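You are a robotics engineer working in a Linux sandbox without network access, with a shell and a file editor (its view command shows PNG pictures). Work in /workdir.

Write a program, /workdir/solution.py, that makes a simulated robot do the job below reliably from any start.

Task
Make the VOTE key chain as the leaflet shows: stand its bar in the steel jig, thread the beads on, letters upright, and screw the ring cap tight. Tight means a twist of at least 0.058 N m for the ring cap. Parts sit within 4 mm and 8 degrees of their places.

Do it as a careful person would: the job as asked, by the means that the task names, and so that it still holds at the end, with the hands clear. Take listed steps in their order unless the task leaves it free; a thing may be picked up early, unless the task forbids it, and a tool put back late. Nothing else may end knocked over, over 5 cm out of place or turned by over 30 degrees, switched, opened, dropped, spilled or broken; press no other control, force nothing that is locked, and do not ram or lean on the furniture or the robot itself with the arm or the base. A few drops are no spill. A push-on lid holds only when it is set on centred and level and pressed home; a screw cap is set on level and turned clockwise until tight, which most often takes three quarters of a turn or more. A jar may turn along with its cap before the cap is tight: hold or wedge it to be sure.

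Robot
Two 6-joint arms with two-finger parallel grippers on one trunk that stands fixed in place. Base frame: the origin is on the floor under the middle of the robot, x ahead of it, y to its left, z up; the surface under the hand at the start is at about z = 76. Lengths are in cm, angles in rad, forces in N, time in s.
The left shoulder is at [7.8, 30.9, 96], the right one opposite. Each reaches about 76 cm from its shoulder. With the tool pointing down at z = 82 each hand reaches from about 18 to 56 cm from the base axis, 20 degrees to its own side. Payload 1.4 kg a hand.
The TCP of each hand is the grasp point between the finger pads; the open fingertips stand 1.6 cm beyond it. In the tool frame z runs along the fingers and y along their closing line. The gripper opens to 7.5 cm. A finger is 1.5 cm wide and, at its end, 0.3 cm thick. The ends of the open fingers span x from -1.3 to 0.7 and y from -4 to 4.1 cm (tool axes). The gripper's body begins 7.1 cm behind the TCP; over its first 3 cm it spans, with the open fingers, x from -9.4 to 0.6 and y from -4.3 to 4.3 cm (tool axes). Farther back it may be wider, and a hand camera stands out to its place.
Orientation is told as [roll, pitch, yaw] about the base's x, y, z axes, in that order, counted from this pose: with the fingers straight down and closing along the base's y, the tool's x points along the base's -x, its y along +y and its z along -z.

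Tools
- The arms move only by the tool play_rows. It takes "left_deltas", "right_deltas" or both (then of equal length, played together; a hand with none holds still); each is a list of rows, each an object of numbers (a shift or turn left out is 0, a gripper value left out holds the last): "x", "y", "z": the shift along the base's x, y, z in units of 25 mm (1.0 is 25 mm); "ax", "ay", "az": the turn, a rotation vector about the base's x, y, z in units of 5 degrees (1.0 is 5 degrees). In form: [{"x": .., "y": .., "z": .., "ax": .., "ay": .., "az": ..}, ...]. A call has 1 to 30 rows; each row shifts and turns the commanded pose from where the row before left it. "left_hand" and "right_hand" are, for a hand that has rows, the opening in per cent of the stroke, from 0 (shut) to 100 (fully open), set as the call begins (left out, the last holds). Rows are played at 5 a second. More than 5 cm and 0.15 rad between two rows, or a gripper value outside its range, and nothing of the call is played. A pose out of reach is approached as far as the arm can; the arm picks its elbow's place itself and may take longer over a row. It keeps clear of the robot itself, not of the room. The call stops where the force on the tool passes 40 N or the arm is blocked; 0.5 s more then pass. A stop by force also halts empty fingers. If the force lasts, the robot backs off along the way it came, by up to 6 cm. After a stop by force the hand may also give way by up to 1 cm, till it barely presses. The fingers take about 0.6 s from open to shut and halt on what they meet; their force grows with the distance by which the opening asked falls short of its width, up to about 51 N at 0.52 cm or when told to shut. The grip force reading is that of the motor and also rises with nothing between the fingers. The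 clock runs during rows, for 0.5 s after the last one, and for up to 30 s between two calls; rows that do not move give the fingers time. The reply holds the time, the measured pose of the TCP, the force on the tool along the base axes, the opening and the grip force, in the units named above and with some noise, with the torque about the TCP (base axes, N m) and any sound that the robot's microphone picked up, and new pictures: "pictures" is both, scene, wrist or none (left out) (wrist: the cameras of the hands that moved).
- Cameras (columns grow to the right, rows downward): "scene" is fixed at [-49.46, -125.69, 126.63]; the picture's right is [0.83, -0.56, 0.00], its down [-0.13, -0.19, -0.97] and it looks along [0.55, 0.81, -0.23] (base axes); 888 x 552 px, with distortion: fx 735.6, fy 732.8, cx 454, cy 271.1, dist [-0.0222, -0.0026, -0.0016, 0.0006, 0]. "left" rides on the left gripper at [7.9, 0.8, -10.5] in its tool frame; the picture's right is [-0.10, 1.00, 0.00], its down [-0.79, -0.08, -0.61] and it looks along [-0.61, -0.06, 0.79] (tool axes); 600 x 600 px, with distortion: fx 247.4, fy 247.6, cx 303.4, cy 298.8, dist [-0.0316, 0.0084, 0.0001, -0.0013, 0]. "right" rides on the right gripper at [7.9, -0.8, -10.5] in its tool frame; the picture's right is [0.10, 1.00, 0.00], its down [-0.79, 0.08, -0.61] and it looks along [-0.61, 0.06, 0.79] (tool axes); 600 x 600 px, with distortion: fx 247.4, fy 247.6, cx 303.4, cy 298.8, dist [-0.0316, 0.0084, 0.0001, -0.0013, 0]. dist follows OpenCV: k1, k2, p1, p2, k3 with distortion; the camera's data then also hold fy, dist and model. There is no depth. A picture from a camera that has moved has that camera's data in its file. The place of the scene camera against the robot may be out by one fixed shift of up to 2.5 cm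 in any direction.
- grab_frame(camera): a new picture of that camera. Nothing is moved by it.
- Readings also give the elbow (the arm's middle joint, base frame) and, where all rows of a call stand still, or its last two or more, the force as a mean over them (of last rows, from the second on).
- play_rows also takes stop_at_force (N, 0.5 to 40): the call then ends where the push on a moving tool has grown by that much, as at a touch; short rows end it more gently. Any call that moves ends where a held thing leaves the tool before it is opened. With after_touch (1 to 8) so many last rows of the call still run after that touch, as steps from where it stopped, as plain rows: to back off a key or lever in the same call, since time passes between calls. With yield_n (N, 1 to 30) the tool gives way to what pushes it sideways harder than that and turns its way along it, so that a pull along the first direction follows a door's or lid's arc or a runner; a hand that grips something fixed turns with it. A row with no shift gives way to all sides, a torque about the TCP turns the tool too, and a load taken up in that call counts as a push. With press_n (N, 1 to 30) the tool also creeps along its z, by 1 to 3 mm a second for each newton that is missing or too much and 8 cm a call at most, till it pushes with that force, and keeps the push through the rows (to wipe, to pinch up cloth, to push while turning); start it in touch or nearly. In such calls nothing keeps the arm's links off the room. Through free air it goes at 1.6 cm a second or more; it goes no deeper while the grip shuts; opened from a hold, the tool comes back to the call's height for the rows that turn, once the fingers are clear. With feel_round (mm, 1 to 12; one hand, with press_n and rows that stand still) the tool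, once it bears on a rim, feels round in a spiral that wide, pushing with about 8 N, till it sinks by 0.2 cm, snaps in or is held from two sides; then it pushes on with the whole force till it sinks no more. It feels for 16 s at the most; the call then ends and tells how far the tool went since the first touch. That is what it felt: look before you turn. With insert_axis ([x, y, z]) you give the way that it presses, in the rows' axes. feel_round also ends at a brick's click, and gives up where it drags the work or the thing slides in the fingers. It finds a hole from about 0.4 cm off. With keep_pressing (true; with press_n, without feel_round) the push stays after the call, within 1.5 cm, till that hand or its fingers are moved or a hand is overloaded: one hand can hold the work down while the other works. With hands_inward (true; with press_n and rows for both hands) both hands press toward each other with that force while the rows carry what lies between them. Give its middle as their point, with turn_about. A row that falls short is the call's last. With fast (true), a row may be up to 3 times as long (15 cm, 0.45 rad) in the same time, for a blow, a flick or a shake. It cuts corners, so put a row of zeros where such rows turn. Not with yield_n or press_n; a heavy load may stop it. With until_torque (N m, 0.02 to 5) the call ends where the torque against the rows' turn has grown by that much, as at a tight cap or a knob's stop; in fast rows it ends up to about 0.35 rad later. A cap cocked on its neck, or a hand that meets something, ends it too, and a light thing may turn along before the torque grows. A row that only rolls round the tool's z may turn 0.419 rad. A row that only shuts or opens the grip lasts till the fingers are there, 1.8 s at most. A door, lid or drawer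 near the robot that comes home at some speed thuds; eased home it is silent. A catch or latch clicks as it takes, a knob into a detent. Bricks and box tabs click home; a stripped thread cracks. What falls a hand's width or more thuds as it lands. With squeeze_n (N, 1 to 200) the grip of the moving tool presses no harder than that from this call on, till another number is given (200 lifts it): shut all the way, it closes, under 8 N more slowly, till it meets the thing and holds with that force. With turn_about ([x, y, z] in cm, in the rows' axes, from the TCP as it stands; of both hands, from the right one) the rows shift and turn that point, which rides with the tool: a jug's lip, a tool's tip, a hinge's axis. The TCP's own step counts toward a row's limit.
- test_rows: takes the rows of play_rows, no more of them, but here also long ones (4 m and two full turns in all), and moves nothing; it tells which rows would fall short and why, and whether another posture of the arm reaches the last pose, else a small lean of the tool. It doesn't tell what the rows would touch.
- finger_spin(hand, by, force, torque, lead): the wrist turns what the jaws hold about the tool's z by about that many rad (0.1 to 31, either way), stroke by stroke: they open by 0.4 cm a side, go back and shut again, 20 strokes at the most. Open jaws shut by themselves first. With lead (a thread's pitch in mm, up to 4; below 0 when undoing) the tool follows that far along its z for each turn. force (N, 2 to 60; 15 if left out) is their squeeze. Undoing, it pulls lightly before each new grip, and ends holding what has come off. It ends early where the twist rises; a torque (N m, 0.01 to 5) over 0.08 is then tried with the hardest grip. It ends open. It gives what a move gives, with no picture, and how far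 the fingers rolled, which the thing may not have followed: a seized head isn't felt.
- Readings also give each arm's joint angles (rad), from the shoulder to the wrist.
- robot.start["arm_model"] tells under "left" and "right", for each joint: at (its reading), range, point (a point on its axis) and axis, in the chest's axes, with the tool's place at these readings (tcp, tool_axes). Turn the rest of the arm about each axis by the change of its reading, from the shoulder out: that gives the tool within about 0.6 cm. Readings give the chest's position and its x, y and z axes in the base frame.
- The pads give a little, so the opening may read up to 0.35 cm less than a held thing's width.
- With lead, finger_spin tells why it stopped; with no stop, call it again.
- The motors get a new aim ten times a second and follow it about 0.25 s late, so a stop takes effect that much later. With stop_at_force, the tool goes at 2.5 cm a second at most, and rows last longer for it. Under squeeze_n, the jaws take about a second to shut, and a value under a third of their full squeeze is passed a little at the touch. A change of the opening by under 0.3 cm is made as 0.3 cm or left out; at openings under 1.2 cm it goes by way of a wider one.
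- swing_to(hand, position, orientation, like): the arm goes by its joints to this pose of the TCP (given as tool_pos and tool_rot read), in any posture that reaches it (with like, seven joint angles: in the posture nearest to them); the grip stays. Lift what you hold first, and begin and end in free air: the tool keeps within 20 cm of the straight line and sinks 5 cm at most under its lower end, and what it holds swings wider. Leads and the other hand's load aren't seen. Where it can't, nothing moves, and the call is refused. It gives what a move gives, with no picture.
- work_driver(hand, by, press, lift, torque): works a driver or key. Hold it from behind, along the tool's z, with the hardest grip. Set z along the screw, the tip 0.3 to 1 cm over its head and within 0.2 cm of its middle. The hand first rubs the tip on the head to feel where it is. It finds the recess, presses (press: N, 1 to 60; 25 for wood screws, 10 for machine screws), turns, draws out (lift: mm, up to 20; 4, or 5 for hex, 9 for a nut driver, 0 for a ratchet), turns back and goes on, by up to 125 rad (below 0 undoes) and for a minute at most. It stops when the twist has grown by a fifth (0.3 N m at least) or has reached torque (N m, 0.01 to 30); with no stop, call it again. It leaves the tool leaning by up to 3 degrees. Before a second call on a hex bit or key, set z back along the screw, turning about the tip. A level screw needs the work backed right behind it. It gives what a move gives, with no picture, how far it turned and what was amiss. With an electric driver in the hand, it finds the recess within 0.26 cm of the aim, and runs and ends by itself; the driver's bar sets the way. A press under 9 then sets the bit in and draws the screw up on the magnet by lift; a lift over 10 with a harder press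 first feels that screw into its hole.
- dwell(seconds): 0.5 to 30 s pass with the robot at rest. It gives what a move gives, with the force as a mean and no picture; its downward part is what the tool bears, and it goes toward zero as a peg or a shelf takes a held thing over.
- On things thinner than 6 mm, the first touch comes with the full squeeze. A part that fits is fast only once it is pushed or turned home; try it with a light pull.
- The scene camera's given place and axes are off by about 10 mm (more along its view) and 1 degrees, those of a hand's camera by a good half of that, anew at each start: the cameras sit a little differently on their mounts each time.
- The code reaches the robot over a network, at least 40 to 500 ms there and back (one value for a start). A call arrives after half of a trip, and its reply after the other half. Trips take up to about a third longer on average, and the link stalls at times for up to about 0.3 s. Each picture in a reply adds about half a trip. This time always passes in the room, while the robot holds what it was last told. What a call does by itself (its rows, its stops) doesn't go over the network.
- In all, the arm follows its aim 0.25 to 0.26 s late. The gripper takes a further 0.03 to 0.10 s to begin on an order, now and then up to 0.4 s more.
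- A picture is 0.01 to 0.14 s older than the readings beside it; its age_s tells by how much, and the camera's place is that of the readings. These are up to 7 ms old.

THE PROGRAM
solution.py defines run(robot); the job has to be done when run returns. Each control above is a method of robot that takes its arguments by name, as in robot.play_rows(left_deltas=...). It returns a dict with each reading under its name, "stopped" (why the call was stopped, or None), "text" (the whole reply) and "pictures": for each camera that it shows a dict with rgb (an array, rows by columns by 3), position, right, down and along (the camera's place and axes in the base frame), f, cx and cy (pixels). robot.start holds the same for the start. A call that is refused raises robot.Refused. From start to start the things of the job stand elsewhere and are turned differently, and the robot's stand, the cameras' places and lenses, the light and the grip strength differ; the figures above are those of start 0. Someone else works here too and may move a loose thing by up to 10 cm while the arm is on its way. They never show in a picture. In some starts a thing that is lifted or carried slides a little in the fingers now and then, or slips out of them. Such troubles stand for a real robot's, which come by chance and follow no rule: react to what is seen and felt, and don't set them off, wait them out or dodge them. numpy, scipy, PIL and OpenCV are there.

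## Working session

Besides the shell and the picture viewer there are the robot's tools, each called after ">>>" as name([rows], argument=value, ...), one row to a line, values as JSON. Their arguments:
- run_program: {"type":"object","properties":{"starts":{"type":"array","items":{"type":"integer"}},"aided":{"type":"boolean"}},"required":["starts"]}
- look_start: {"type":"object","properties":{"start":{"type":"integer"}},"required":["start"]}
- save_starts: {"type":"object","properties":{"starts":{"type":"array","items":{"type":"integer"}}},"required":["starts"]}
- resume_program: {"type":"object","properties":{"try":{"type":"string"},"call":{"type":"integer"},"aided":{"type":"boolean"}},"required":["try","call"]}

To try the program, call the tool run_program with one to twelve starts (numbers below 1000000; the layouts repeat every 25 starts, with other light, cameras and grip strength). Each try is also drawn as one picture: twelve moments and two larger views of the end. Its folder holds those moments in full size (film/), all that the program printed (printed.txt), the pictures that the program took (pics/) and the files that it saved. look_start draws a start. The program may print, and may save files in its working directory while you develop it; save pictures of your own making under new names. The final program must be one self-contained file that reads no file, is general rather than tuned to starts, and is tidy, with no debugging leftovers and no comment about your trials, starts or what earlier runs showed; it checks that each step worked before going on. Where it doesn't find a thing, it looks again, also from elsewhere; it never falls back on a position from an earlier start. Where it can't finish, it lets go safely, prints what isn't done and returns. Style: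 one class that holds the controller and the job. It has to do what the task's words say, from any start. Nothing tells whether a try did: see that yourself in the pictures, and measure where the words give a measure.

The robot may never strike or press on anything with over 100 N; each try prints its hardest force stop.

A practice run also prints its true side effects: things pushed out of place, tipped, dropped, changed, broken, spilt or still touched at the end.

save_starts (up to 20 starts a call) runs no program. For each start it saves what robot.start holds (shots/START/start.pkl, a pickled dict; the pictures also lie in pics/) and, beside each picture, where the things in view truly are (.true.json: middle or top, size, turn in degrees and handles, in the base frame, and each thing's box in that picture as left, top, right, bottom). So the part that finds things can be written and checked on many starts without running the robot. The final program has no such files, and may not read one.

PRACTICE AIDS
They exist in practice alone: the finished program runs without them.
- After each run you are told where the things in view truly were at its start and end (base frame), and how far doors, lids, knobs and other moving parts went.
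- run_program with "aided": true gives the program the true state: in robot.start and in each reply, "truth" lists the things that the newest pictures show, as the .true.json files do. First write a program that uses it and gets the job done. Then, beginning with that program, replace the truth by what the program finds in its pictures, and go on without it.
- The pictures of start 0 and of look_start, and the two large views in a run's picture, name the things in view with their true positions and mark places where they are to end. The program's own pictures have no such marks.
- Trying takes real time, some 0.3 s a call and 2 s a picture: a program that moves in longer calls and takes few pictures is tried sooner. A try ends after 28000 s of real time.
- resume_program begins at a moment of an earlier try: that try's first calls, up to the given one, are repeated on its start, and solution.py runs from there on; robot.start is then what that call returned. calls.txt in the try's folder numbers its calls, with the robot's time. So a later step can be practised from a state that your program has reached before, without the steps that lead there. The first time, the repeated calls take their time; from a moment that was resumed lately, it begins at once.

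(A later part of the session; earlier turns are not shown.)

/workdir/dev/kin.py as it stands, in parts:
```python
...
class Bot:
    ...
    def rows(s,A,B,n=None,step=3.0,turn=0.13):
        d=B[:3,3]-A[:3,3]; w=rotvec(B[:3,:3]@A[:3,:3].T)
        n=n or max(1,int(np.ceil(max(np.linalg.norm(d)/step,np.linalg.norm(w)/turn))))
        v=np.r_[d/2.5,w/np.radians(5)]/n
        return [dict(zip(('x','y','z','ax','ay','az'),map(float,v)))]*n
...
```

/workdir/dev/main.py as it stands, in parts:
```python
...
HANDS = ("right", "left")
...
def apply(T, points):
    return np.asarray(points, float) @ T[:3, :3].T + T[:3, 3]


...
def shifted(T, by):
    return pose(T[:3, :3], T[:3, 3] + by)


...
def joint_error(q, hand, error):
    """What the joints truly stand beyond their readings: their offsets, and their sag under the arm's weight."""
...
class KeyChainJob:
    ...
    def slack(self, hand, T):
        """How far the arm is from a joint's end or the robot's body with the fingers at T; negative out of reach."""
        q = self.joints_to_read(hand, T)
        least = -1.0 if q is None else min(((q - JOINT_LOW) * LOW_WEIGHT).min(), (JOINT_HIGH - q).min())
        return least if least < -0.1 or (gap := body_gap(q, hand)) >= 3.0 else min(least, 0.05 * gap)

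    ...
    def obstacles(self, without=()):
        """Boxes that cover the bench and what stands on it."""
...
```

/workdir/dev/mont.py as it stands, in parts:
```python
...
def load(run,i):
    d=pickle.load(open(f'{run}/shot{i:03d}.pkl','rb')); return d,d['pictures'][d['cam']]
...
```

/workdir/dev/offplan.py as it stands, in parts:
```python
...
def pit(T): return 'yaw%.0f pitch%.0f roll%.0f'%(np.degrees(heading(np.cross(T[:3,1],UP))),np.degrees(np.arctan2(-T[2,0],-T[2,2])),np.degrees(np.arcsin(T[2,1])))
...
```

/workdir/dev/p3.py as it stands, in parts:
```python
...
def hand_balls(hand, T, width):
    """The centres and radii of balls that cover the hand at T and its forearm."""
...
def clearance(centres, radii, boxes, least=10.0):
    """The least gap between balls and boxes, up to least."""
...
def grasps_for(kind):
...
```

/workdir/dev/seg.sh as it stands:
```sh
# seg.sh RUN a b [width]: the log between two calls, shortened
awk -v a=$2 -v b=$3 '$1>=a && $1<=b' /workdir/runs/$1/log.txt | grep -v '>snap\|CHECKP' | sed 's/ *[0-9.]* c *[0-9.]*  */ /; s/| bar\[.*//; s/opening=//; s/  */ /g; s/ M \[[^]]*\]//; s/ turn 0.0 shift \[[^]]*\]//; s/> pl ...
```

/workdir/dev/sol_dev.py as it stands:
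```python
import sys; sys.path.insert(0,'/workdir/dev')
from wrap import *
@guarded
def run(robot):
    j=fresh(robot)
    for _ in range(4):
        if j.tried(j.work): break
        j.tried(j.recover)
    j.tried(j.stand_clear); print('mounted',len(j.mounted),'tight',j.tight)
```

```bash
cd /workdir; head -8 runs/031_start13/printed.txt; python3 - <<'E'
import pickle,glob
f=sorted(glob.glob('/workdir/shots/*/start.pkl'))[0]; print(f)
s=pickle.load(open(f,'rb')); 
import pprint; pprint.pprint(s['arm_model']['right'],width=200)
E
```

```text
a tr [-0.5  0.4  0.2  0.3  0.3  0.2] q [25.3 46.4 49.6 83.9 -7.2 92.9] dq [ 0.1  1.  -1.9  1.4 -0.3 -0.1] raw [25.3 46.4  0.  49.6 83.9 97.2 92.9]
up tr [0. 0. 0. 0. 0. 0.] q [25.4 47.2 44.7 84.6 -7.2 93. ] dq [0. 0. 0. 0. 0. 0.] raw 
dw tr [ 0.   0.   0.  -0.1  0.   0. ] q [25.4 47.2 44.6 84.7 -7.2 93. ] dq [ 0.  -0.   0.1 -0.  -0.   0. ] raw 
dn tr [ 1.8 -3.7 -0.  13.9  7.   2.5] q [25.4 46.3 53.6 80.7 -7.2 92.9] dq [ 0.  -0.6  0.6 -4.1  0.   0. ] raw 
dw tr [ 1.8 -3.8  0.  14.3  7.   2.8] q [25.4 46.2 53.8 80.7 -7.2 93. ] dq [ 0.  -0.6  0.5 -4.1 -0.   0. ] raw 
up tr [ 0.  -0.1  0.   0.5  1.1 -0.5] q [25.3 47.  44.8 84.7 -7.2 92.9] dq [ 0.1  0.1 -0.1 -0.1 -0.   0.1] raw 
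dw tr [ 0.  -0.1  0.   0.5  1.2 -0.3] q [25.3 47.  44.9 84.7 -7.2 92.9] dq [ 0.1  0.2 -0.2 -0.  -0.   0.1] raw 
dn tr [ 1.8 -3.7 -0.  13.7  7.   1.6] q [25.4 46.3 53.3 81.  -7.2 92.9] dq [ 0.1 -0.7  1.  -4.4  0.   0.1] raw 
/workdir/shots/0/start.pkl
{'at': [0.20351, 0.27035, 0.0, 1.41756, 1.45019, 1.56573, 0.19949],
 'axis': [[0.0, 0.0, 1.0], [-0.2021, 0.9794, 0.0], [0.0, 0.0, 0.0], [-0.2021, 0.9794, 0.0], [-0.2021, 0.9794, 0.0], [-0.9794, -0.2021, -0.0035], [0.0024, 0.0057, -1.0]],
 'point': [[6.0, -30.0, -4.09], [7.96, -29.59, 0.0], [7.96, -29.59, 0.0], [14.86, -28.17, 25.44], [39.38, -23.11, 28.54], [43.28, -22.31, 21.15], [39.42, -23.09, 17.61]],
 'range': [[-2.58309, 3.01942], [-1.53589, 2.05949], [0.0, 0.0], [0.03491, 3.05433], [-1.53589, 1.53589], [0.03491, 3.10669], [-2.05949, 2.05949]],
 'slides': [False, False, False, False, False, False, False],
 'tcp': [35.05, -23.03, 4.5],
 'tool_axes': [[-1.0, -0.004, -0.0024], [-0.004, 1.0, 0.0057], [0.0024, 0.0057, -1.0]]}
```

```bash
cd /workdir; cat > tmp/lim.py <<'E'
from wrap import *
for d in sorted(glob.glob('runs/030_start*')+glob.glob('runs/029_start*')):
    ck=sorted(glob.glob(d+'/ck_survey0*'))[0]; s=pickle.load(open(ck,'rb'))[0]
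    q=np.radians([25.4,47.2,44.7,84.7,-7.2,93])
    Q={h:[] for h in HANDS}
    for f in glob.glob(d+'/v*.pkl'):
        v=pickle.load(open(f,'rb'))['view']; Q[v['hand']].append(v['q'])
    print(d[5:],'err',np.degrees(joint_error(q,'right',s['errors']['right'])).round(1),'max',np.degrees(np.max(Q['right'],0)).round(1),'min',np.degrees(np.min(Q['right'],0)).round(1))
E
./py tmp/lim.py
```

```text
029_start21 err [-1.1  0.6  0.   2.5 -1.6 -4.4] max [ 53.1  66.  149.3  85.   60.9  97.2] min [-11.3   6.5  42.4 -46.7 -58.  -99.7]
029_start3 err [ 0.1  0.8  0.2  0.8  0.1 -1.3] max [ 69.2  83.2 144.8  75.8  58.9  44.6] min [ 13.6   6.8  37.3 -51.  -60.1 -80.6]
029_start6 err [ 0.8  0.7 -0.1 -0.8  0.1  2.1] max [ 68.1  71.5 132.7  80.7  59.4 101.6] min [ -26.1    0.6   50.4   -1.9  -44.3 -116.1]
029_start8 err [-0.2  0.8  0.5  1.2  0.6 -0.3] max [ 69.   64.5 139.6  72.7  69.3 108.1] min [   6.     6.    38.8  -29.4  -51.1 -116. ]
030_start0 err [ 0.5  0.6 -0.   0.6  1.3  2.3] max [ 61.4  59.  148.6  78.5  80.1  97. ] min [ -23.1  -18.6   55.7  -26.3  -52.2 -111.5]
030_start10 err [ 0.6  1.  -0.1 -1.  -2.3  1.9] max [ 61.3  61.5 141.5  84.6  75.8  58.5] min [ -10.1    9.2   47.6  -85.   -46.3 -108.3]
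030_start12 err [ 0.7  1.  -0.2 -3.2  0.7 -4.2] max [ 40.2  68.8 161.8  81.6  58.6  86.1] min [-23.4  -1.5  40.2 -63.2 -47.8 -92.5]
030_start13 err [-2.5  0.5  0.3  2.5  1.2 -4.5] max [ 68.1  73.5 150.9  84.   46.7  63. ] min [ 14.5  -6.6  41.4 -52.8 -56.9 -96.2]
030_start16 err [ 0.6  0.7  0.3  1.9 -1.9 -3.5] max [ 58.2  62.8 139.   77.5  48.9  47.9] min [   3.   -17.6   56.   -15.3  -32.7 -104.1]
030_start18 err [ 1.9  1.2 -0.4 -3.2 -2.2  0.7] max [ 45.6  69.5 133.3  56.6  63.7  97.1] min [-10.4  17.7  48.3 -77.3 -33.5 -79.2]
```

```bash
cd /workdir; cp dev/sol_dev.py solution.py; bash dev/seg.sh 030_start16 235 266 190 | tail -50; bash dev/seg.sh 030_start16 335 352 190 | grep -v recognise | tail -40
```

```text
 249 r 7 p [40.31 19.62 81.27] tr [0 0 3] F [-0.6 0.6 -2.6] w 1.67 32.5 
 249 see_load right
 250 fit ov87 round_model r s=0.47 rda [-0.42 -0.16 -0. ]
 250 = see_load {hand=right}
 250 truth last round[41. 19.6 79. ] y-114.0 t0 err[0.1 0.1 2.2] dyaw-12 tilt0 
 250 = fetch (right,[[ 44.8 -18.33 88.35] z[-0. 0. 1.]])
 250 feed right [[ 44.8 -18.33 90.3 ] z[-0. 0. 1.]] [[ 44.8 -18.33 88.35] z[-0. 0. 1.]] {} 1.10 0.60 0.14
 251 r 15 p [ 45.24 -18.03 94.01] tr [ 2 0 -1] F [-1.1 0. -1.4] w 1.67 32.1 
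 251 post_observer right [ 44.8 -18.33 90.6 ] ([[ 44.39 -18.53 91.35] z[ 0.52 0.32 -0.79]],[[ 44.39 -18.53 93.35] z[ 0.52 0.32 -0.79]],[[ 44.39 -18.53 89.4 ] z[ 0.52 0.32 -0.79]])
 252 l 20 p [46.92 -7.49 99.91] tr [ 0 1 -1] F [-5. 1.9 -1.6] w 7.49 0.2 
 253 r 4 p [ 45.19 -18.01 93.09] tr [ 1 1 -4] F [-0.2 0.2 2.3] w 1.67 31.4 
 253 sight_load right {} True
 253 see_load right
 254 fit ov88 round_model r s=0.42 rda [-0.26 0.83 -0. ]
 254 = see_load {hand=right}
 254 truth last round[ 45.7 -18. 91.4] y-165.0 t0 err[ 1.1 -0.4 1.9] dyaw-13 tilt0 
 254 fit ov89 stack_model([(functool r s=0.40 rda [-0.12 0.38 -0.06]
 255 fit ov90 stack_model([(functool l s=0.58 rda [-0.75 -0.55 0.07]
 255 fit ov91 round_model l s=0.52 rda [-0.53 -0.6 0.49]
 255 truth last round[ 45.7 -18. 91.4] y-165.0 t0 err[ 0.3 -0.9 1.9] dyaw-13 tilt0 
 256 r 4 p [ 45.36 -17.87 92.68] tr [ 1 0 -3] F [ 0.8 -0.1 1.3] w 1.67 31.9 
 256 sight_load right {} True
 256 see_load right
 257 fit ov92 round_model r s=0.43 rda [ 0.47 -0.67 0. ]
 257 = see_load {hand=right}
 257 truth last round[ 45.9 -17.9 91. ] y-166.0 t0 err[-0.4 -0.3 1.1] dyaw-12 tilt0 
 257 fit ov93 stack_model([(functool r s=0.41 rda [0.62 0. 0.01]
 258 fit ov94 stack_model([(functool l s=0.62 rda [-0.75 -0.49 0.06]
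 258 fit ov95 round_model l s=0.49 rda [ 0.81 -0.56 -0.72]
 258 truth last round[ 45.9 -17.9 91. ] y-166.0 t0 err[ 0.9 -0. 0.7] dyaw-12 tilt0 
 259 r 11 p [ 45.27 -17.9 90.89] tr [ 1 0 -4] F [-0.7 -0.8 2.3] w 1.67 31.9 
 259 pushes_aside right {} True
 260 fit ov96 stack_model([(functool r s=0.49 rda [ 0.24 0.06 -0.01]
 261 fit ov97 stack_model([(functool l s=0.57 rda [-0. -0.06 0.01]
 261 = pushes_aside False
 262 r 3 {'stop_at_force': 20.0} p [ 45.27 -17.97 90. ] tr [ 1 0 -4] F [ 0.7 -0.4 2. ] w 1.67 31.7 
 262 leave right True
 262 let_go right [[ 44.8 -18.33 88.1 ] z[0. 0. 1.]]
 263 r 1 {'right_hand': 36.0} p [ 45.31 -17.96 89.9 ] tr [ 1 0 -3] F [-2.8 0.5 -0.2] w 2.66 0.0 
 263 withdraw right
 264 r 8 p [ 45.46 -18. 93.76] tr [-1 0 -2] F [ 0.2 0.7 -0.3] w 2.66 0.2 
 266 check_seated last round ({hand=right},{hand=left})
 266 TRUTH jig[ 45.9 -17.9 77.1] y-61.0 t0 err[ 0.2 -0.8 0. ] dyaw0 tilt0 
 266 set_cap
 266 fetch cap list24 91.60 (right,left)
 266 plan cap list24 91.60 set
 266 !! RuntimeError('no way to take the cap') @ set_cap>fetch>plan
 266 recover
 266 survey
 266 scan
 337 identify list35 ([50.82 1.98 76.77]) 0.42
 337 = identify ()
 337 = look_for ()
 337 ERR mm bar [0 0 0] first round [0 0 0] last round [ 1 -13 -22] V [-1 0 0] E [0 0 0] T [0 0 0] O [0 0 0] jig [0 0 0] cap [200 65 1]
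 337 set_cap
 337 fetch cap list24 91.60 (right,left)
 337 plan cap list24 91.60 set
 337 = plan {key=(right,list4) grasp={key=list4 3.96 cost=3.00} to=[[ 41. -29. 76.8] z[-0. -0.99 -0.14]] final=False}
 337 pick cap right {key=list4 3.96 cost=3.00}
 337 take_hold cap right {key=list4 3.96 cost=3.00} 4.50
 338 r 19 {'right_hand': 52.8} p [49.76 1.54 83.34] tr [ 1 -1 0] F [-4.5 -4. 0.2] w 3.95 0.0 
 338 close_in cap right [[48.94 0.61 78.41] z[ 0.37 0.19 -0.91]]
 338 confirm cap right 0.70
 339 fit ov98 cap_model r s=0.41 rda [-0.89 -0.72 0.06]
 339 truth cap[50.8 1.4 77. ] y-56.0 t80 err[199.8 65.4 0.6] dyaw28 tilt79 
 340 r 4 p [49.8 1.47 80.92] tr [ 0 -1 -2] F [-0.7 1. 1.2] w 3.95 0.0 
 340 confirm cap right
 341 fit ov99 cap_model r s=0.41 rda [-0.62 0.42 -0.01]
 341 truth cap[50.8 1.4 77. ] y-56.0 t80 err[199.8 65.4 0.6] dyaw28 tilt79 
 342 r 7 p [49.86 1.36 79.06] tr [ 0 0 -4] F [-3.4 -2.9 6.2] w 3.95 0.1 
 342 confirm cap right 0.25
 343 fit ov100 cap_model r s=0.43 rda [-0.31 -0.62 0.03]
 343 truth cap[50.8 1.4 77. ] y-56.0 t80 err[199.8 65.4 0.6] dyaw28 tilt79 
 344 r 3 p [49.85 1.35 79.01] tr [ 0 0 -6] F [-2.2 -0.9 10.6] w 3.95 0.1 
 344 confirm cap right 0.25
 345 fit ov101 cap_model r s=0.41 rda [-0.15 -0.42 0.02]
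 345 truth cap[50.8 1.4 77. ] y-56.0 t80 err[199.8 65.4 0.6] dyaw28 tilt79 
 346 r 3 p [49.89 1.33 78.93] tr [ 0 0 -8] F [-1.1 0. 12.9] w 3.95 0.2 
 346 confirm cap right 0.25
 347 fit ov102 cap_model r s=0.42 rda [ 0.26 -0.47 0.02]
 347 truth cap[50.9 1.4 77. ] y-56.0 t80 err[199.3 64.5 0.6] dyaw28 tilt79 
 347 = close_in True
 348 r 1 {'squeeze_n': 5.0, 'right_hand': 0.0} p [50.2 1.39 78.9 ] tr [-3 -1 -8] F [-5.6 -3.8 10. ] w 2.85 4.8 
 349 r 1 {'squeeze_n': 35.0, 'right_hand': 0.0} p [50.94 1.6 79.29] tr [-11 -3 -11] F [-0.4 -0.3 1.5] w 0.0 22.5 stopped in row 1 (right hand): the held thing left the tool; the commanded po
 349 !! RuntimeError('a move was cut short: stopped in row 1 (right hand): the held thing left the tool; the commanded pose is now the measured one') @ set_cap>fetch>pick>take_hold>grip>move
 349 recover
 349 withdraw right
 350 r 8 p [49.02 0.68 82.34] tr [2 1 5] F [ 6. 3. -2.3] w 0.0 22.9 
 350 survey
 350 scan
```

```bash
cd /workdir; grep -n 'plan\b' runs/030_start16/log.txt | grep -i 'cap\|key' | tail -8 | cut -c1-220; bash dev/seg.sh 030_start16 485 560 170 | grep -v 'recognise\|identify\|confirm' | head -70
```

```text
655: 337  795.3 c225.9      plan cap list24 91.60 set
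656: 337  795.3 c260.7       = plan {key=(right,list4) grasp={key=list4 opening=3.96 cost=3.00} to=[[ 41.  -29.   76.8] z[-0.   -0.99 -0.14]] final=False}
716: 421  993.6 c298.1      plan cap list24 91.60 set
717: 421  993.6 c333.0    !! RuntimeError('no way to take the cap') @ set_cap>fetch>plan
743: 492 1169.6 c369.4      plan cap list24 91.60 set
744: 492 1169.6 c408.5       = plan {key=(left,list4) grasp={key=list4 opening=3.96 cost=3.00} to=[[42.   27.73 76.8 ] z[-0.5  -0.86 -0.14]] final=False}
804: 518 1247.2 c414.4      plan cap list24 91.60 set
805: 518 1247.2 c418.6       = plan {key=(left,(barrel,35,6)) grasp={key=(barrel,35,6) opening=2.48 cost=0.00} to=[[ 44.65 -18.28  89.25] z[-0. -0.  1.]] final=True}
 492 = close_views list21
 492 take_in list21 list9
 492 map_bench
 492 look_for ([51.64 2.91 76.55]) (list14,list35)
 492 = look_for ()
 492 ERR mm bar [ 2 -10 0] first round [ 2 -10 0] last round [ -9 -16 -22] V [ 2 -9 1] E [ 2 -10 0] T [ 2 -10 1] O [ 2 -10 1] jig [ 2 -10 0] cap [ 4 -9 -1]
 492 set_cap
 492 fetch cap list24 91.60 (right,left)
 492 plan cap list24 91.60 set
 492 = plan {key=(left,list4) grasp={key=list4 3.96 cost=3.00} to=[[42. 27.73 76.8 ] z[-0.5 -0.86 -0.14]] final=False}
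 492 pick cap left {key=list4 3.96 cost=3.00}
 492 take_hold cap left {key=list4 3.96 cost=3.00} 4.50
 493 l 22 {'left_hand': 52.8} p [50.55 1.35 83.33] tr [ 1 -1 -2] F [ 0.3 -0.1 2.3] w 3.99 0.0 
 493 close_in cap left [[49.5 1.79 78.13] z[ 0.42 0.15 -0.89]]
 494 fit ov103 cap_model l s=0.48 rda [ 1.3 -0.3 -0.04]
 494 truth cap[51.5 2.5 76.9] y-63.0 t83 err[ 3.8 -8.9 -0.9] dyaw0 tilt82 
 495 l 4 p [50.58 1.37 80.85] tr [ 1 -1 -2] F [-1.4 -0.7 1.3] w 3.99 0.0 
 496 fit ov104 cap_model l s=0.51 rda [ 0.52 0.31 -0.04]
 496 truth cap[51.5 2.5 76.9] y-63.0 t83 err[ 3.8 -8.9 -0.9] dyaw0 tilt82 
 497 l 7 p [50.68 1.35 78.91] tr [ 1 -1 -4] F [-0.5 -1.3 5.7] w 4.03 0.7 
 498 fit ov105 cap_model l s=0.48 rda [ 0.16 -0.62 0.02]
 498 truth cap[51.5 2.5 76.9] y-63.0 t83 err[ 3.8 -8.9 -0.9] dyaw0 tilt82 
 499 l 3 p [50.68 1.32 78.83] tr [ 0 -1 -6] F [-5.9 2.5 8.7] w 4.03 0.9 
 500 fit ov106 cap_model l s=0.45 rda [-0.16 -0.93 0.04]
 500 truth cap[51.5 2.5 76.9] y-63.0 t83 err[ 3.8 -8.9 -0.9] dyaw0 tilt82 
 501 l 3 p [50.68 1.33 78.79] tr [ 0 -1 -8] F [ 0.8 -2.9 12.6] w 4.03 0.1 
 502 fit ov107 cap_model l s=0.48 rda [-0.21 -0.52 0.03]
 502 truth cap[51.5 2.5 76.9] y-63.0 t83 err[ 3.8 -8.9 -0.9] dyaw0 tilt82 
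 502 = close_in True
 503 l 1 {'squeeze_n': 5.0, 'left_hand': 0.0} p [50.83 1.58 78.81] tr [-2 -3 -8] F [-5.9 2.6 10.3] w 2.85 7.0 
 504 l 1 {'squeeze_n': 35.0, 'left_hand': 0.0} p [50.84 1.59 78.81] tr [-2 -3 -8] F [-6.4 2.9 10. ] w 2.81 31.4 
 505 l 7 p [50.82 1.69 80.95] tr [ 0 -1 3] F [ 4.3 -3.2 -2. ] w 2.81 32.2 
 505 see_load left
 506 fit ov108 cap_model l s=0.50 rda [0.26 0.83 0.02]
 506 = see_load {hand=left}
 506 truth cap[51.4 2.9 78.7] y-65.0 t82 err[ 4.4 -9.5 3.1] dyaw2 tilt82 
 506 put_down left [[42. 27.73 76.8 ] z[-0.5 -0.86 -0.14]]
 507 l 13 p [41.38 24.82 80.93] tr [1 0 0] F [ 2.1 -1.8 -1.5] w 2.81 32.3 
 508 l 3 p [41.48 24.68 79.77] tr [ 1 0 -2] F [-1.5 0.6 0.6] w 2.81 31.6 
 508 see_load left False
 509 fit ov109 cap_model l s=0.40 rda [ 0. -0.51 -0.01]
 509 = see_load {hand=left}
 509 truth cap[42.1 26. 78. ] y-34.0 t97 err[ 2.5 -7.5 1. ] dyaw3 tilt98 
 510 l 7 p [41.59 24.61 78.21] tr [ 2 1 -2] F [-2.3 0.5 3. ] w 2.81 32.2 
 510 let_go left [[42. 27.73 76.8 ] z[-0.5 -0.86 -0.14]]
 511 l 1 {'left_hand': 51.47} p [41.66 24.67 78.23] tr [ 1 0 -2] F [-2.3 1. 1.3] w 3.91 0.1 
 511 withdraw left
 512 l 9 p [40.56 23.62 81.83] tr [ 1 -1 0] F [ 0.8 1.7 -2.7] w 3.91 0.0 
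 512 find_again cap
 513 l 4 p [44.53 28. 85. ] tr [ 1 -2 -1] F [ 3.5 -1.1 -0.7] w 3.91 0.0 
 515 l 10 p [44.35 26.09 85.03] tr [1 1 0] F [ 1.3 -0.7 -0.6] w 3.91 0.0 
 517 l 11 p [42.57 25.56 84.37] tr [-1 0 -1] F [-3. -2. 0.2] w 3.91 0.0 
 518 plan cap list24 91.60 set
 518 = plan {key=(left,(barrel,35,6)) grasp={key=(barrel,35,6) 2.48 cost=0.00} to=[[ 44.65 -18.28 89.25] z[-0. -0. 1.]] final=True}
 518 pick cap left {key=(barrel,35,6) 2.48 cost=0.00}
 518 take_hold cap left {key=(barrel,35,6) 2.48 cost=0.00} 4.50
 519 l 11 {'left_hand': 33.07} p [42.61 26.89 82.57] tr [1 1 1] F [ 3.1 -1.4 -1.5] w 2.51 0.0 
 519 close_in cap left [[41.53 27.06 77.91] z[ 0.28 0.17 -0.94]]
 520 fit ov110 cap_model l s=0.48 rda [ 1.31 -1.3 -0.13]
 520 truth cap[42.2 26. 76.5] y-34.0 t99 err[ 3.2 -8. -0.2] dyaw-0 tilt100 
 521 l 4 p [42.94 26.81 80.26] tr [-1 2 -1] F [-0.6 0. 0.7] w 2.51 0.0 
 522 fit ov111 cap_model l s=0.45 rda [-0.93 0.61 0.06]
 522 truth cap[42.2 26. 76.5] y-34.0 t99 err[ 3.2 -8. -0.2] dyaw-0 tilt100 
 523 l 7 p [42.73 27.01 78.34] tr [ 0 1 -2] F [-4.3 -0.2 8.9] w 2.51 0.0 
 524 fit ov112 cap_model l s=0.49 rda [-0.47 -0.83 -0.12]
 524 truth cap[42.2 26. 76.5] y-34.0 t99 err[ 3.2 -8. -0.2] dyaw-0 tilt100 
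 525 l 4 p [42.78 27.13 78.31] tr [ 0 0 -4] F [-5.8 -2.2 11.2] w 2.51 0.7 
 526 fit ov113 cap_model l s=0.50 rda [-0.42 -0.62 -0.09]
 526 truth cap[42.2 26. 76.5] y-34.0 t99 err[ 3.2 -8. -0.2] dyaw-0 tilt100 
 527 l 4 p [42.78 27.17 78.27] tr [ 1 0 -5] F [-8.7 -4.5 15.9] w 2.51 0.4 
```

```bash
cd /workdir; cat dev/fake.py dev/fakeall.sh dev/capdry.py; cat dev/vw.py
```

```text
# kinematic dry run of the whole job (no pictures): fake.py LAYOUT.. [-v] [-m SEED moves the jig]
from offplan import *
import wrap as W, copy
V='-v' in sys.argv
class Fake:
    class Refused(Exception): pass
    def __init__(s,j): s.j=j; s.T={h:reading_pose(j.reply,h) for h in HANDS}; s.w={h:j.width(h) for h in HANDS}; s.calls=s.rows=0; s.minslack=9; s.turn=0; s.gap=9
    def play_rows(s,**k):
        s.calls+=1; stopped=None; j=s.j
        n=max(len(k.get(h+'_deltas',[])) for h in HANDS); s.rows+=n
        for h in HANDS:
            for r in k.get(h+'_deltas',[]):
                st=np.array([r[a] for a in('ax','ay','az','x','y','z')])*np.repeat([rad(5),2.5],3)
                assert norm(st[:3])<=0.15 and norm(st[3:])<=5,('row',st)
                if 'until_torque' in k:
                    if s.turn>=rad(1400): stopped='torque'; break
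                    s.turn-=st[2]
                s.T[h]=nudged(s.T[h],st); q=joints_for(s.T[h],h)
                sl=-1 if q is None else min((q-JOINT_LOW).min(),(JOINT_HIGH-q).min()); s.minslack=min(s.minslack,sl); s.gap=min(s.gap,body_gap(q,h) if q is not None else 9)
            if h+'_hand' in k:
                s.w[h]=k[h+'_hand']*STROKE/100
                if s.w[h]==0: s.w[h]=s.next_width-0.05
        r={'stopped':stopped,'text':''}
        for h in HANDS:
            r[h+'_tool_pos']=s.T[h][:3,3]; r[h+'_tool_rot']=Rotation.from_matrix(s.T[h][:3,:3]@DOWN).as_euler('xyz'); r[h+'_width']=s.w[h]
        return r
J=KeyChainJob; OUT=[]
J.snap=lambda s,h:Record(T=s.tool(h)@s.eye(h),hand=h)
J.confirm=lambda s,n,h,w=0:True
J.sight_load=lambda s,h,m,w:None
def see_load(s,h,strict=True): s.parts[s.load[h].name]=s.held_pose(h)
J.see_load=see_load
def find_again(s,n):
    if len(s.inspect(s.parts[n][:3,3],3))<3: OUT.append('fewviews')
J.find_again=find_again
J.pushes_aside=lambda *a:False
def check_seated(s,n,v): s.mounted=ORDER[:ORDER.index(n)+1]; return True
J.check_seated=check_seated
_th=J.take_hold
def th(s,n,h,o,*a):
    s.robot.next_width=o.width
    if o.key[0][:4]!='ring' or n not in s.mounted: OUT.append('%s:%s%s%s'%(n.replace(' round','R'),h[0],'' if not V else ' %s %s'%(o.key,pit(s.parts[n]@o.T)),'' if not o.cost else '(c%.1f)'%o.cost))
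    else: OUT.append('|' if o.key[0]=='ring flat' else '/')
    return _th(s,n,h,o,*a)
J.take_hold=th
_po=J.post_observer
def po(s,h,t,w):
    r=_po(s,h,t,w); l=s.load[h]
    d=(w[2]@l.T)[2,3]-s.seat(l.name,w[2]@l.T)[2,3]
    OUT.append('[p%.0f%s%s%s]'%(np.degrees(np.arctan2(-w[2][2,0],-w[2][2,2])),' drop%.1f'%d if d>0.3 else '','' if r else ' NOOBS',' '+pit(w[2]) if V else '')); return r
J.post_observer=po
_wd=J.withdraw
def wd(s,h,length=4.0):
    a=s.tool(h); _wd(s,h,length); b=s.tool(h)
    g=min(s.room(h,shifted(a,(b-a)[:3,3]*f),s.width(h),s.obstacles()) for f in np.linspace(0,1,17))
    if g<-0.02: OUT.append('WD%.2f'%g)
J.withdraw=wd
def dry(j):
    del OUT[:]; j.robot=f=Fake(j); j.command=dict(f.T); j.survey=lambda:None; t=time.time()
    try: j.work(); j.stand_clear(); res='ok'
    except RuntimeError as e:
        res='FAIL %s'%e
        if V: res+=" @"+">".join(f.name for f in traceback.extract_tb(e.__traceback__) if f.name not in("g","dry"))
    return '%s %s calls%d rows%d slack%.2f body%.1f %.0fs'%(res,' '.join(OUT).replace('| ','|').replace('/ ','/'),f.calls,f.rows,f.minslack,f.gap,time.time()-t)
if __name__=='__main__':
    for a in sys.argv[1:]:
        if a[0]=='-': continue
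        j=load(int(a))
        if a=='21': j.parts['O']=pose(p=[55.7,3.0,77.65])
        print(a,dry(j),flush=True)
cd /workdir/dev; (../py fake.py $(seq 0 2 24) "$@" > ../tmp/f0.txt 2>&1 & ../py fake.py $(seq 1 2 23) "$@" > ../tmp/f1.txt 2>&1; wait); sort -n ../tmp/f0.txt ../tmp/f1.txt
# cap-only dry run
from fake import *
import main
if '-n' in sys.argv:
    g=[o for o in main.grasps_for('cap') if o.key[0] not in('wire','rim')]; main.grasps_for('cap')[:]=g
for a in sys.argv[1:]:
    if a[0]=='-': continue
    j=load(int(a))
    if a=='21': j.parts['O']=pose(p=[55.7,3.0,77.65])
    mount_all(j); j.placed=7; j.screw_cap=lambda:None; T=j.parts['cap']
    print(a,'cap',T[:2,3].round(0),'tilt%.0f roll%.0f'%(np.degrees(np.arccos(T[2,2])),np.degrees(np.arcsin(T[2,0]))),'leaf%.1f'%clearance(T[None,:3,3],0.0,j.obstacles()[3:4],30),dry(j),flush=True)
# vw.py RUN call.. [-z half]: dumped views (rotated upright, cropped round the fingers) -> tmp/a.jpg
import sys,pickle,cv2,numpy as np
sys.path.insert(0,'/workdir/dev'); from main import *
run=sys.argv[1]; full='-f' in sys.argv; ims=[]
for c in [a for a in sys.argv[2:] if a[0]!='-']:
    d=pickle.load(open('/workdir/runs/%s/v%04d.pkl'%(run,int(c)),'rb')); im=cv2.imdecode(d['view']['rgb'],1)
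    if not full: im=cv2.resize(im[160:400,180:420],None,fx=1.75,fy=1.75,interpolation=cv2.INTER_CUBIC)
    im=np.ascontiguousarray(im[::-1,::-1,::-1]); cv2.putText(im,c+d['view']['hand'][0],(5,18),0,0.6,(0,200,255),2); ims.append(im)
n=2 if full else 3
while len(ims)%n and len(ims)>n: ims.append(ims[0]*0)
cv2.imwrite('/workdir/tmp/a.jpg',np.vstack([np.hstack(ims[i:i+n]) for i in range(0,len(ims),n)]))
```

```bash
cd /workdir; ./py dev/vw.py 030_start16 339 341 343 347 494 502; cat dev/offplan.py
```

```text
from wrap import *
import wrap
wrap.log=lambda *a:None
CK={s:'/workdir/runs/%s_start%d/ck_survey.pkl'%('011' if s in(0,1,2,7) else '008' if s==4 else '012' if s in (5,6,8,9,10,11,12,13,14) else '013',s) for s in range(25)}
def load(path):
    j=KeyChainJob.__new__(KeyChainJob); d,_,_=pickle.load(open(CK.get(path,path),'rb')); vars(j).update(defaults(d)); return j
def pit(T): return 'yaw%.0f pitch%.0f roll%.0f'%(np.degrees(heading(np.cross(T[:3,1],UP))),np.degrees(np.arctan2(-T[2,0],-T[2,2])),np.degrees(np.arcsin(T[2,1])))
def mount_all(j):
    bar=j.parts['bar']=j.parts['jig']@pose(p=-SOCKET_DEPTH*UP); z=FOOT[2]; j.mounted=['bar']
    for n in BEADS:
        h=CUBE if n in LETTERS else BALL_HALF; j.parts[n]=bar@pose(p=(z+h)*UP); z+=2*h; j.mounted.append(n)
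def chain(j,name,goals,**how):
    out=[]
    for k in range(5):
        t=time.time()
        try: s=j.plan(name,goals,**how)
        except RuntimeError as e: out.append('FAIL'); break
        out.append('%s %s c%.1f %s -> %s %s (%.1fs)'%(s.hand[0],s.grasp.key,s.grasp.cost,pit(j.parts[name]@s.grasp.T),s.to[:2,3].round(0),pit(s.to@s.grasp.T),time.time()-t))
        j.parts[name]=s.to
        if s.final: break
    return out
```

View /workdir/tmp/a.jpg

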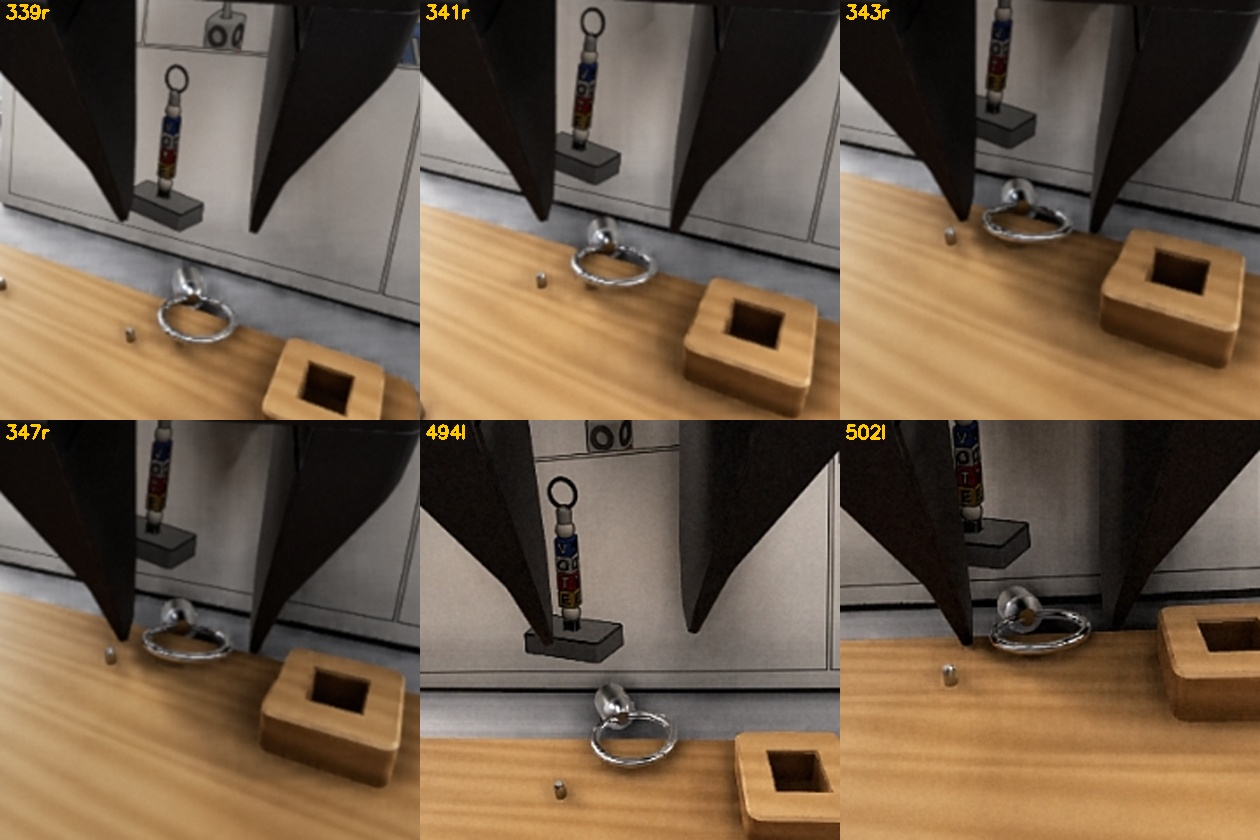

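```bash
cd /workdir/dev; ls ../runs/030_start16/ck_*; cat > ../tmp/why.py <<'E'
from offplan import *
def why(j):
    T=j.parts['cap']; boxes=j.obstacles(['cap']); rows=[]
    print('cap',T[:3,3],'z',T[:3,2],'x',T[:3,0],'ring',apply(T,RING_HEIGHT*UP))
    for o in grasps_for('cap'):
        up=T[2,:3]@o.T[:3,:3]
        if up[2]>0.2 or abs(up[1])>0.6: continue
        for h in HANDS:
            tool=T@o.T; sl=min(j.slack(h,tool),j.slack(h,shifted(tool,HOVER*UP)))
            if sl<0.0: continue
            c,r=hand_balls(h,tool,o.opening)
            gs=[clearance(c,r,[b]) for b in boxes]
            fl=min(gs[:2]); k=int(np.argmin(gs[2:]))+2
            rows.append((min(fl,gs[k]),h,o.key,o.cost,sl,fl,k,gs[k],pit(tool)))
    for r in sorted(rows,key=lambda r:-r[0])[:8]: print('  %.2f %s %s c%.1f slack%.2f floor%.2f box%d %.2f %s'%r)
for p in sys.argv[1:]:
    why(load(p))
E
../py ../tmp/why.py ../runs/030_start16/ck_thread7* ../runs/030_start16/ck_survey7*
```

```text
../runs/030_start16/ck_set_cap8_549.pkl
../runs/030_start16/ck_stand_bar1_92.pkl
../runs/030_start16/ck_survey0_64.pkl
../runs/030_start16/ck_survey7_337.pkl
../runs/030_start16/ck_survey7_421.pkl
../runs/030_start16/ck_survey7_492.pkl
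../runs/030_start16/ck_thread2_130.pkl
../runs/030_start16/ck_thread3_152.pkl
../runs/030_start16/ck_thread4_177.pkl
../runs/030_start16/ck_thread5_210.pkl
../runs/030_start16/ck_thread6_239.pkl
../runs/030_start16/ck_thread7_266.pkl
cap [51.39  2.38 76.64] z [-0.8  -0.56  0.18] x [ 0.55 -0.83 -0.13] ring [49.13  0.8  77.16]
  -0.01 right ('rim', 30, 270, 36) c3.5 slack0.19 floor-0.01 box9 0.76 yaw4 pitch23 roll1
  -0.01 left ('rim', 30, 270, 36) c3.5 slack0.18 floor-0.01 box9 0.76 yaw4 pitch23 roll1
  -0.02 right ('rim', 30, 270, 36) c3.0 slack0.19 floor-0.02 box2 0.70 yaw4 pitch23 roll1
  -0.02 left ('rim', 30, 270, 36) c3.0 slack0.18 floor-0.02 box2 0.70 yaw4 pitch23 roll1
  -0.05 right ('rim', 45, 270, 36) c3.5 slack0.11 floor-0.05 box3 0.77 yaw-10 pitch23 roll-2
  -0.05 left ('rim', 45, 270, 36) c3.5 slack0.23 floor-0.05 box3 0.77 yaw-10 pitch23 roll-2
  -0.06 right ('rim', 45, 270, 36) c3.0 slack0.11 floor-0.06 box3 0.73 yaw-10 pitch23 roll-2
  -0.06 left ('rim', 45, 270, 36) c3.0 slack0.23 floor-0.06 box3 0.73 yaw-10 pitch23 roll-2
cap [51.39  2.39 76.66] z [-0.79 -0.58  0.18] x [ 0.57 -0.81 -0.1 ] ring [49.17  0.77 77.18]
  0.14 left ('rim', 0, 90, -24) c3.5 slack0.01 floor0.14 box9 0.21 yaw-145 pitch-13 roll-6
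  0.11 left ('rim', 0, 90, -24) c3.0 slack0.01 floor0.16 box9 0.11 yaw-145 pitch-13 roll-6
  0.04 right ('rim', 30, 270, 36) c3.5 slack0.19 floor0.04 box9 0.72 yaw6 pitch24 roll-0
  0.04 left ('rim', 30, 270, 36) c3.5 slack0.20 floor0.04 box9 0.72 yaw6 pitch24 roll-0
  0.04 right ('rim', 30, 270, 36) c3.0 slack0.19 floor0.04 box9 0.73 yaw6 pitch24 roll-0
  0.04 left ('rim', 30, 270, 36) c3.0 slack0.20 floor0.04 box9 0.73 yaw6 pitch24 roll-0
  -0.03 left ('rim', 15, 90, -24) c3.5 slack0.02 floor-0.03 box3 0.09 yaw-160 pitch-12 roll-3
  -0.04 left ('rim', 15, 90, -24) c3.0 slack0.02 floor-0.04 box3 0.09 yaw-160 pitch-12 roll-3
cap [52.26  3.22 76.44] z [-0.88 -0.45  0.17] x [ 0.44 -0.89 -0.1 ] ring [49.8   1.97 76.91]
  -0.12 right ('rim', 15, 270, 36) c3.0 slack0.20 floor-0.12 box2 0.25 yaw11 pitch25 roll3
  -0.12 left ('rim', 15, 270, 36) c3.0 slack0.18 floor-0.12 box2 0.25 yaw11 pitch25 roll3
  -0.13 right ('rim', 45, 270, 36) c3.0 slack0.03 floor-0.13 box3 -0.07 yaw-18 pitch25 roll-3
  -0.13 left ('rim', 45, 270, 36) c3.0 slack0.27 floor-0.13 box3 -0.07 yaw-18 pitch25 roll-3
  -0.14 right ('rim', 15, 270, 36) c3.5 slack0.20 floor-0.14 box3 0.33 yaw11 pitch25 roll3
  -0.14 left ('rim', 15, 270, 36) c3.5 slack0.18 floor-0.14 box3 0.33 yaw11 pitch25 roll3
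  -0.14 right ('rim', 45, 270, 36) c3.5 slack0.03 floor-0.14 box3 0.00 yaw-18 pitch25 roll-3
  -0.14 left ('rim', 45, 270, 36) c3.5 slack0.27 floor-0.14 box3 0.00 yaw-18 pitch25 roll-3
cap [52.24  3.26 76.5 ] z [-0.87 -0.47  0.15] x [ 0.46 -0.88 -0.11] ring [49.8   1.95 76.91]
  -0.09 right ('rim', 15, 270, 36) c3.0 slack0.22 floor-0.09 box2 0.18 yaw12 pitch26 roll4
  -0.09 left ('rim', 15, 270, 36) c3.0 slack0.18 floor-0.09 box2 0.18 yaw12 pitch26 roll4
  -0.11 right ('rim', 15, 270, 36) c3.5 slack0.22 floor-0.11 box3 0.36 yaw12 pitch26 roll4
  -0.11 left ('rim', 15, 270, 36) c3.5 slack0.18 floor-0.11 box3 0.36 yaw12 pitch26 roll4
  -0.15 left ('rim', 0, 90, -24) c3.0 slack0.14 floor0.02 box3 -0.15 yaw-153 pitch-16 roll-6
  -0.15 left ('rim', 0, 90, -24) c3.5 slack0.14 floor-0.01 box3 -0.15 yaw-153 pitch-16 roll-6
  -0.17 right ('rim', 45, 270, 36) c3.0 slack0.07 floor-0.17 box3 0.12 yaw-17 pitch26 roll-2
  -0.17 left ('rim', 45, 270, 36) c3.0 slack0.27 floor-0.17 box3 0.12 yaw-17 pitch26 roll-2
```

```bash
cd /workdir; grep '!!' runs/030_start0/log.txt | cut -c1-200; grep -n 'feed\|post_obs\|stack_model\|cap_model' runs/030_start0/log.txt | tail -22 | cut -c1-200; bash dev/seg.sh 030_start18 140 148 170
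```

```text
 301  772.5 c418.7    !! RuntimeError('the jig is no longer where it was') @ set_cap>feed>sight_load
 375  935.2 c487.3    !! RuntimeError('no way to take the cap') @ set_cap>fetch>plan
 447 1117.9 c591.4    !! RuntimeError('no way to take the cap') @ set_aside>plan
 518 1298.7 c693.7    !! RuntimeError('no way to take the cap') @ set_aside>plan
 518 1298.7 c768.2    !! RuntimeError('no way to take the cap') @ stand_clear>set_aside>plan
430: 196  533.6 c385.1        fit ov58 stack_model([], 7.8000 l s=0.70 turn 0.0 shift [ 0.38 -0.03  0.1 ] rda [ 0.39  0.07 -0.01]
486: 215  573.6 c387.2    feed right [[ 37.72 -23.31  90.45] z[-0.  0.  1.]] [[ 37.72 -23.31  86.8 ] z[-0.  0.  1.]] {} 1.10 0.60 0.14
488: 216  578.0 c387.5      post_observer right [ 37.72 -23.31  90.6 ] ([[ 37.46 -23.63  91.45] z[ 0.3   0.24 -0.92]],[[ 37.46 -23.63  93.45] z[ 0.3   0.24 -0.92]],[[ 37.46 -23.63  87.8 ] z[ 0.3   0.2
497: 219  585.5 c388.1        fit ov66 stack_model([(functool r s=0.48 turn 0.0 shift [-1.07 -0.2  -1.04] rda [ 0.64 -1.35  0.17]
499: 220  585.5 c388.2        fit ov67 stack_model([(functool l s=0.54 turn 0.0 shift [-0.21 -0.05  0.42] rda [-0.18  0.44 -0.05]
509: 222  588.8 c388.4        fit ov70 stack_model([(functool r s=0.46 turn 0.0 shift [-0.52  1.22  0.52] rda [ 1.22  0.74 -0.09]
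511: 223  588.8 c388.6        fit ov71 stack_model([(functool l s=0.55 turn 0.0 shift [-0.22 -0.05  0.48] rda [-0.18  0.5  -0.05]
616: 270  694.3 c404.5    feed right [[ 37.72 -23.31  90.3 ] z[-0.  0.  1.]] [[ 37.72 -23.31  88.35] z[-0.  0.  1.]] {} 1.10 0.60 0.14
618: 271  699.0 c405.0      post_observer right [ 37.72 -23.31  90.6 ] ([[ 37.47 -23.54  91.52] z[ 0.3   0.24 -0.92]],[[ 37.47 -23.54  93.52] z[ 0.3   0.24 -0.92]],[[ 37.47 -23.54  89.57] z[ 0.3   0.2
627: 274  706.7 c405.8        fit ov83 stack_model([(functool r s=0.47 turn 0.0 shift [-0.77 -0.25 -0.86] rda [ 0.38 -1.11  0.14]
629: 275  706.7 c405.9        fit ov84 stack_model([(functool l s=0.40 turn 0.0 shift [ 0.57 -0.02  0.04] rda [ 0.57 -0.   -0.  ]
635: 277  711.8 c406.1        fit ov86 stack_model([(functool r s=0.46 turn 0.0 shift [ 0.89 -0.16  0.8 ] rda [-0.76  0.93 -0.15]
637: 278  711.8 c406.2        fit ov87 stack_model([(functool l s=0.45 turn 0.0 shift [0. 0. 0.] rda [0. 0. 0.]
663: 287  738.7 c415.5              fit ov88 cap_model r s=0.50 turn 0.0 shift [ 0.57 -0.33  0.02] rda [-0.58 -0.31  0.02]
668: 289  741.2 c415.6              fit ov89 cap_model r s=0.52 turn 0.0 shift [-0.51  0.41  0.07] rda [ 0.52  0.42 -0.04]
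673: 291  744.1 c415.7              fit ov90 cap_model r s=0.47 turn 0.0 shift [-0.16  0.15  0.04] rda [ 0.16  0.16 -0.02]
681: 295  750.4 c415.8          fit ov91 cap_model r s=0.28 turn 0.0 shift [-0.24  0.04 -0.09] rda [0.26 0.   0.  ]
685: 295  750.4 c415.8    feed right [[ 37.72 -23.31  89.6 ] z[-0.  0.  1.]] [[ 37.72 -23.31  89.25] z[-0.  0.  1.]] {} 0.67 0.25 0.09
688: 297  762.5 c418.0      post_observer right [ 37.72 -23.31  90.6 ] ([[ 37.13 -24.56  90.37] z[ 0.4   0.91 -0.13]],[[ 37.13 -24.56  92.37] z[ 0.4   0.91 -0.13]],[[ 37.13 -24.56  90.02] z[ 0.4   0.9
695: 301  772.5 c418.6          fit ov92 cap_model r s=0.42 turn 0.0 shift [ 0.02 -0.12 -0.12] rda [ 0.05  0.16 -0.01]
698: 301  772.5 c418.7        fit ov93 stack_model([(functool r s=0.16 turn 0.0 shift [ 0.98 -2.27 -1.46] rda [1.64 2.35 0.24]
699: 301  772.5 c418.7    !! RuntimeError('the jig is no longer where it was') @ set_cap>feed>sight_load
 140 r 20 {'stop_at_force': 20.0} p [ 52.7 -19.76 82.47] tr [ 0 0 -3] F [0.3 0. 1.2] w 1.66 33.9 
 140 leave right True
 140 let_go right [[ 53.43 -17.87 81.45] z[0. 0. 1.]]
 141 r 1 {'right_hand': 34.67} p [ 52.61 -19.73 82.31] tr [ 1 0 -1] F [2.1 0. 0.9] w 2.67 0.1 
 141 withdraw right
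 142 r 8 p [ 51.67 -22.24 84.93] tr [0 0 0] F [ 0.1 -1.1 -1.3] w 2.67 0.0 
 144 check_seated E ({hand=right},{hand=left})
 144 TRUTH jig[ 52.7 -18.8 77.1] y157.0 t0 err[-0.2 -0.5 0. ] dyaw0 tilt0 
 144 square_up E
 144 TRUTH jig[ 52.7 -18.8 77.1] y157.0 t0 err[-0.2 -0.5 0. ] dyaw0 tilt0 
 144 thread T
 144 fetch T list12 92.45
 144 plan T list12 92.45 set
 144 = plan {key=(right,(letters,30)) grasp={key=(letters,30) 2.90 cost=0.00} to=[[ 53.43 -17.87 83.4 ] z[-0. 0. 1.]] final=True}
 144 pick T right {key=(letters,30) 2.90 cost=0.00}
 144 take_hold T right {key=(letters,30) 2.90 cost=0.00} 4.50
 144 park left
 145 l 23 p [30.88 41.7 96.65] tr [-2 -2 0] F [2.3 1.1 1.2] w 7.5 0.1 
 146 r 23 {'right_hand': 38.67} p [51.05 14.8 82.84] tr [ 2 -1 -3] F [-5.1 -4.4 -0.3] w 2.96 0.0 
 146 close_in T right [[50.62 16.6 78.54] z[ 0.5 0.5 -0.71]]
 146 confirm T right 0.70
 147 fit ov44 cube_model('T',) r s=0.04 rda [-0.56 -3.22 0. ]
 147 = confirm False
 147 truth T[51.5 6.7 77.6] y133.0 t0 err[-6.1 94.6 0.6] dyaw1 tilt0 
 147 = close_in False
 148 r 1 p [51.2 15.14 82.93] tr [ 0 -2 -4] F [-4.7 -5.2 1. ] w 2.96 0.1 
 148 !! RuntimeError('the T could not be taken where it was') @ thread>fetch>pick>take_hold
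 148 recover
 148 survey
 148 scan
```

```bash
cd /workdir; for d in runs/029_start3 runs/029_start6 runs/028_start19 runs/030_start1{0,2,3,6,8}; do echo -n "$d: "; grep -a 'twist \|until_torque' $d/log.txt | grep -av '= twist' | awk '/twist/{printf "%s-%s ", $(NF-1), $NF} /stopped/{printf "* "}'; grep -a '= twist' $d/log.txt | awk '{printf "stop%s ",$NF}'; echo; done; grep -a 'until_torque' runs/030_start10/log.txt | tail -4 | cut -c1-330
```

```text
runs/029_start3: 0-100 0-90 0-90 0-90 0-90 0-90 0-100 0-80 0-100 0-90 0-90 0-90 0-90 0-90 0-90 0-90 0-90 * 34.34-90 * stop34.34 stop38.21 
runs/029_start6: 0-160 0-180 0-180 0-180 0-180 0-180 0-180 0-180 0-180 * 42.95-180 * stop42.95 stop48.79 
runs/028_start19: 0-160 0-180 0-180 0-180 0-180 0-180 0-180 0-180 0-180 * 65.06-180 * stop65.06 stop72.09 
runs/030_start10: 0-90 0-130 0-90 0-80 0-90 0-100 0-90 0-90 0-90 0-90 0-90 0-90 0-90 0-90 0-180 0-180 * 25.72-180 * stop25.72 stop28.58 
runs/030_start12: 0-90 0-180 0-180 0-180 0-180 0-180 0-180 0-180 0-180 * 123.04-180 * stop123.04 stop126.20 
runs/030_start13: 0-90 0-160 0-90 0-100 0-180 0-180 0-180 0-180 0-180 
runs/030_start16: 0-90 0-180 0-180 0-180 0-180 0-180 0-180 0-180 0-180 * 0-180 * 9.01-180 * stop153.98 stop9.01 stop13.32 
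runs/030_start18: 0-90 0-120 0-90 0-90 0-90 0-90 0-90 0-90 0-90 0-90 0-90 0-90 0-90 0-90 0-90 0-90 0-90 * 19.50-90 * stop19.50 stop22.98 
 508  958.3 c216.1      > play r 15 {'until_torque': 0.08} p [ 46.62 -14.97  92.39] tr [0 1 1] F [4.7 1.3 4.4] M [-0.06  0.01  0.07] w 0.2 52.6  
 520  987.0 c216.9      > play r 30 {'until_torque': 0.08} p [ 46.73 -15.16  92.19] tr [1 0 0] F [3.2 0.3 4.5] M [ 0.01 -0.06  0.14] w 0.17 52.9  
 534 1011.9 c217.9      > play r 30 {'until_torque': 0.08} p [ 46.88 -15.3   92.14] tr [-2  3  0] F [-0.4  0.8  2. ] M [0.08 0.02 0.01] w 0.2 53.0 stopped in row 6 (right hand): the torque grew by the amount asked; the commanded pose is now the measured one 
 535 1013.0 c217.9      > play r 26 {'until_torque': 0.08} p [ 46.83 -15.31  92.15] tr [-2  3  0] F [3.5 1.6 3.3] M [ 0.04 -0.05 -0.05] w 0.2 53.0 stopped in row 3 (right hand): the torque grew by the amount asked; the commanded pose is now the measured one 
```

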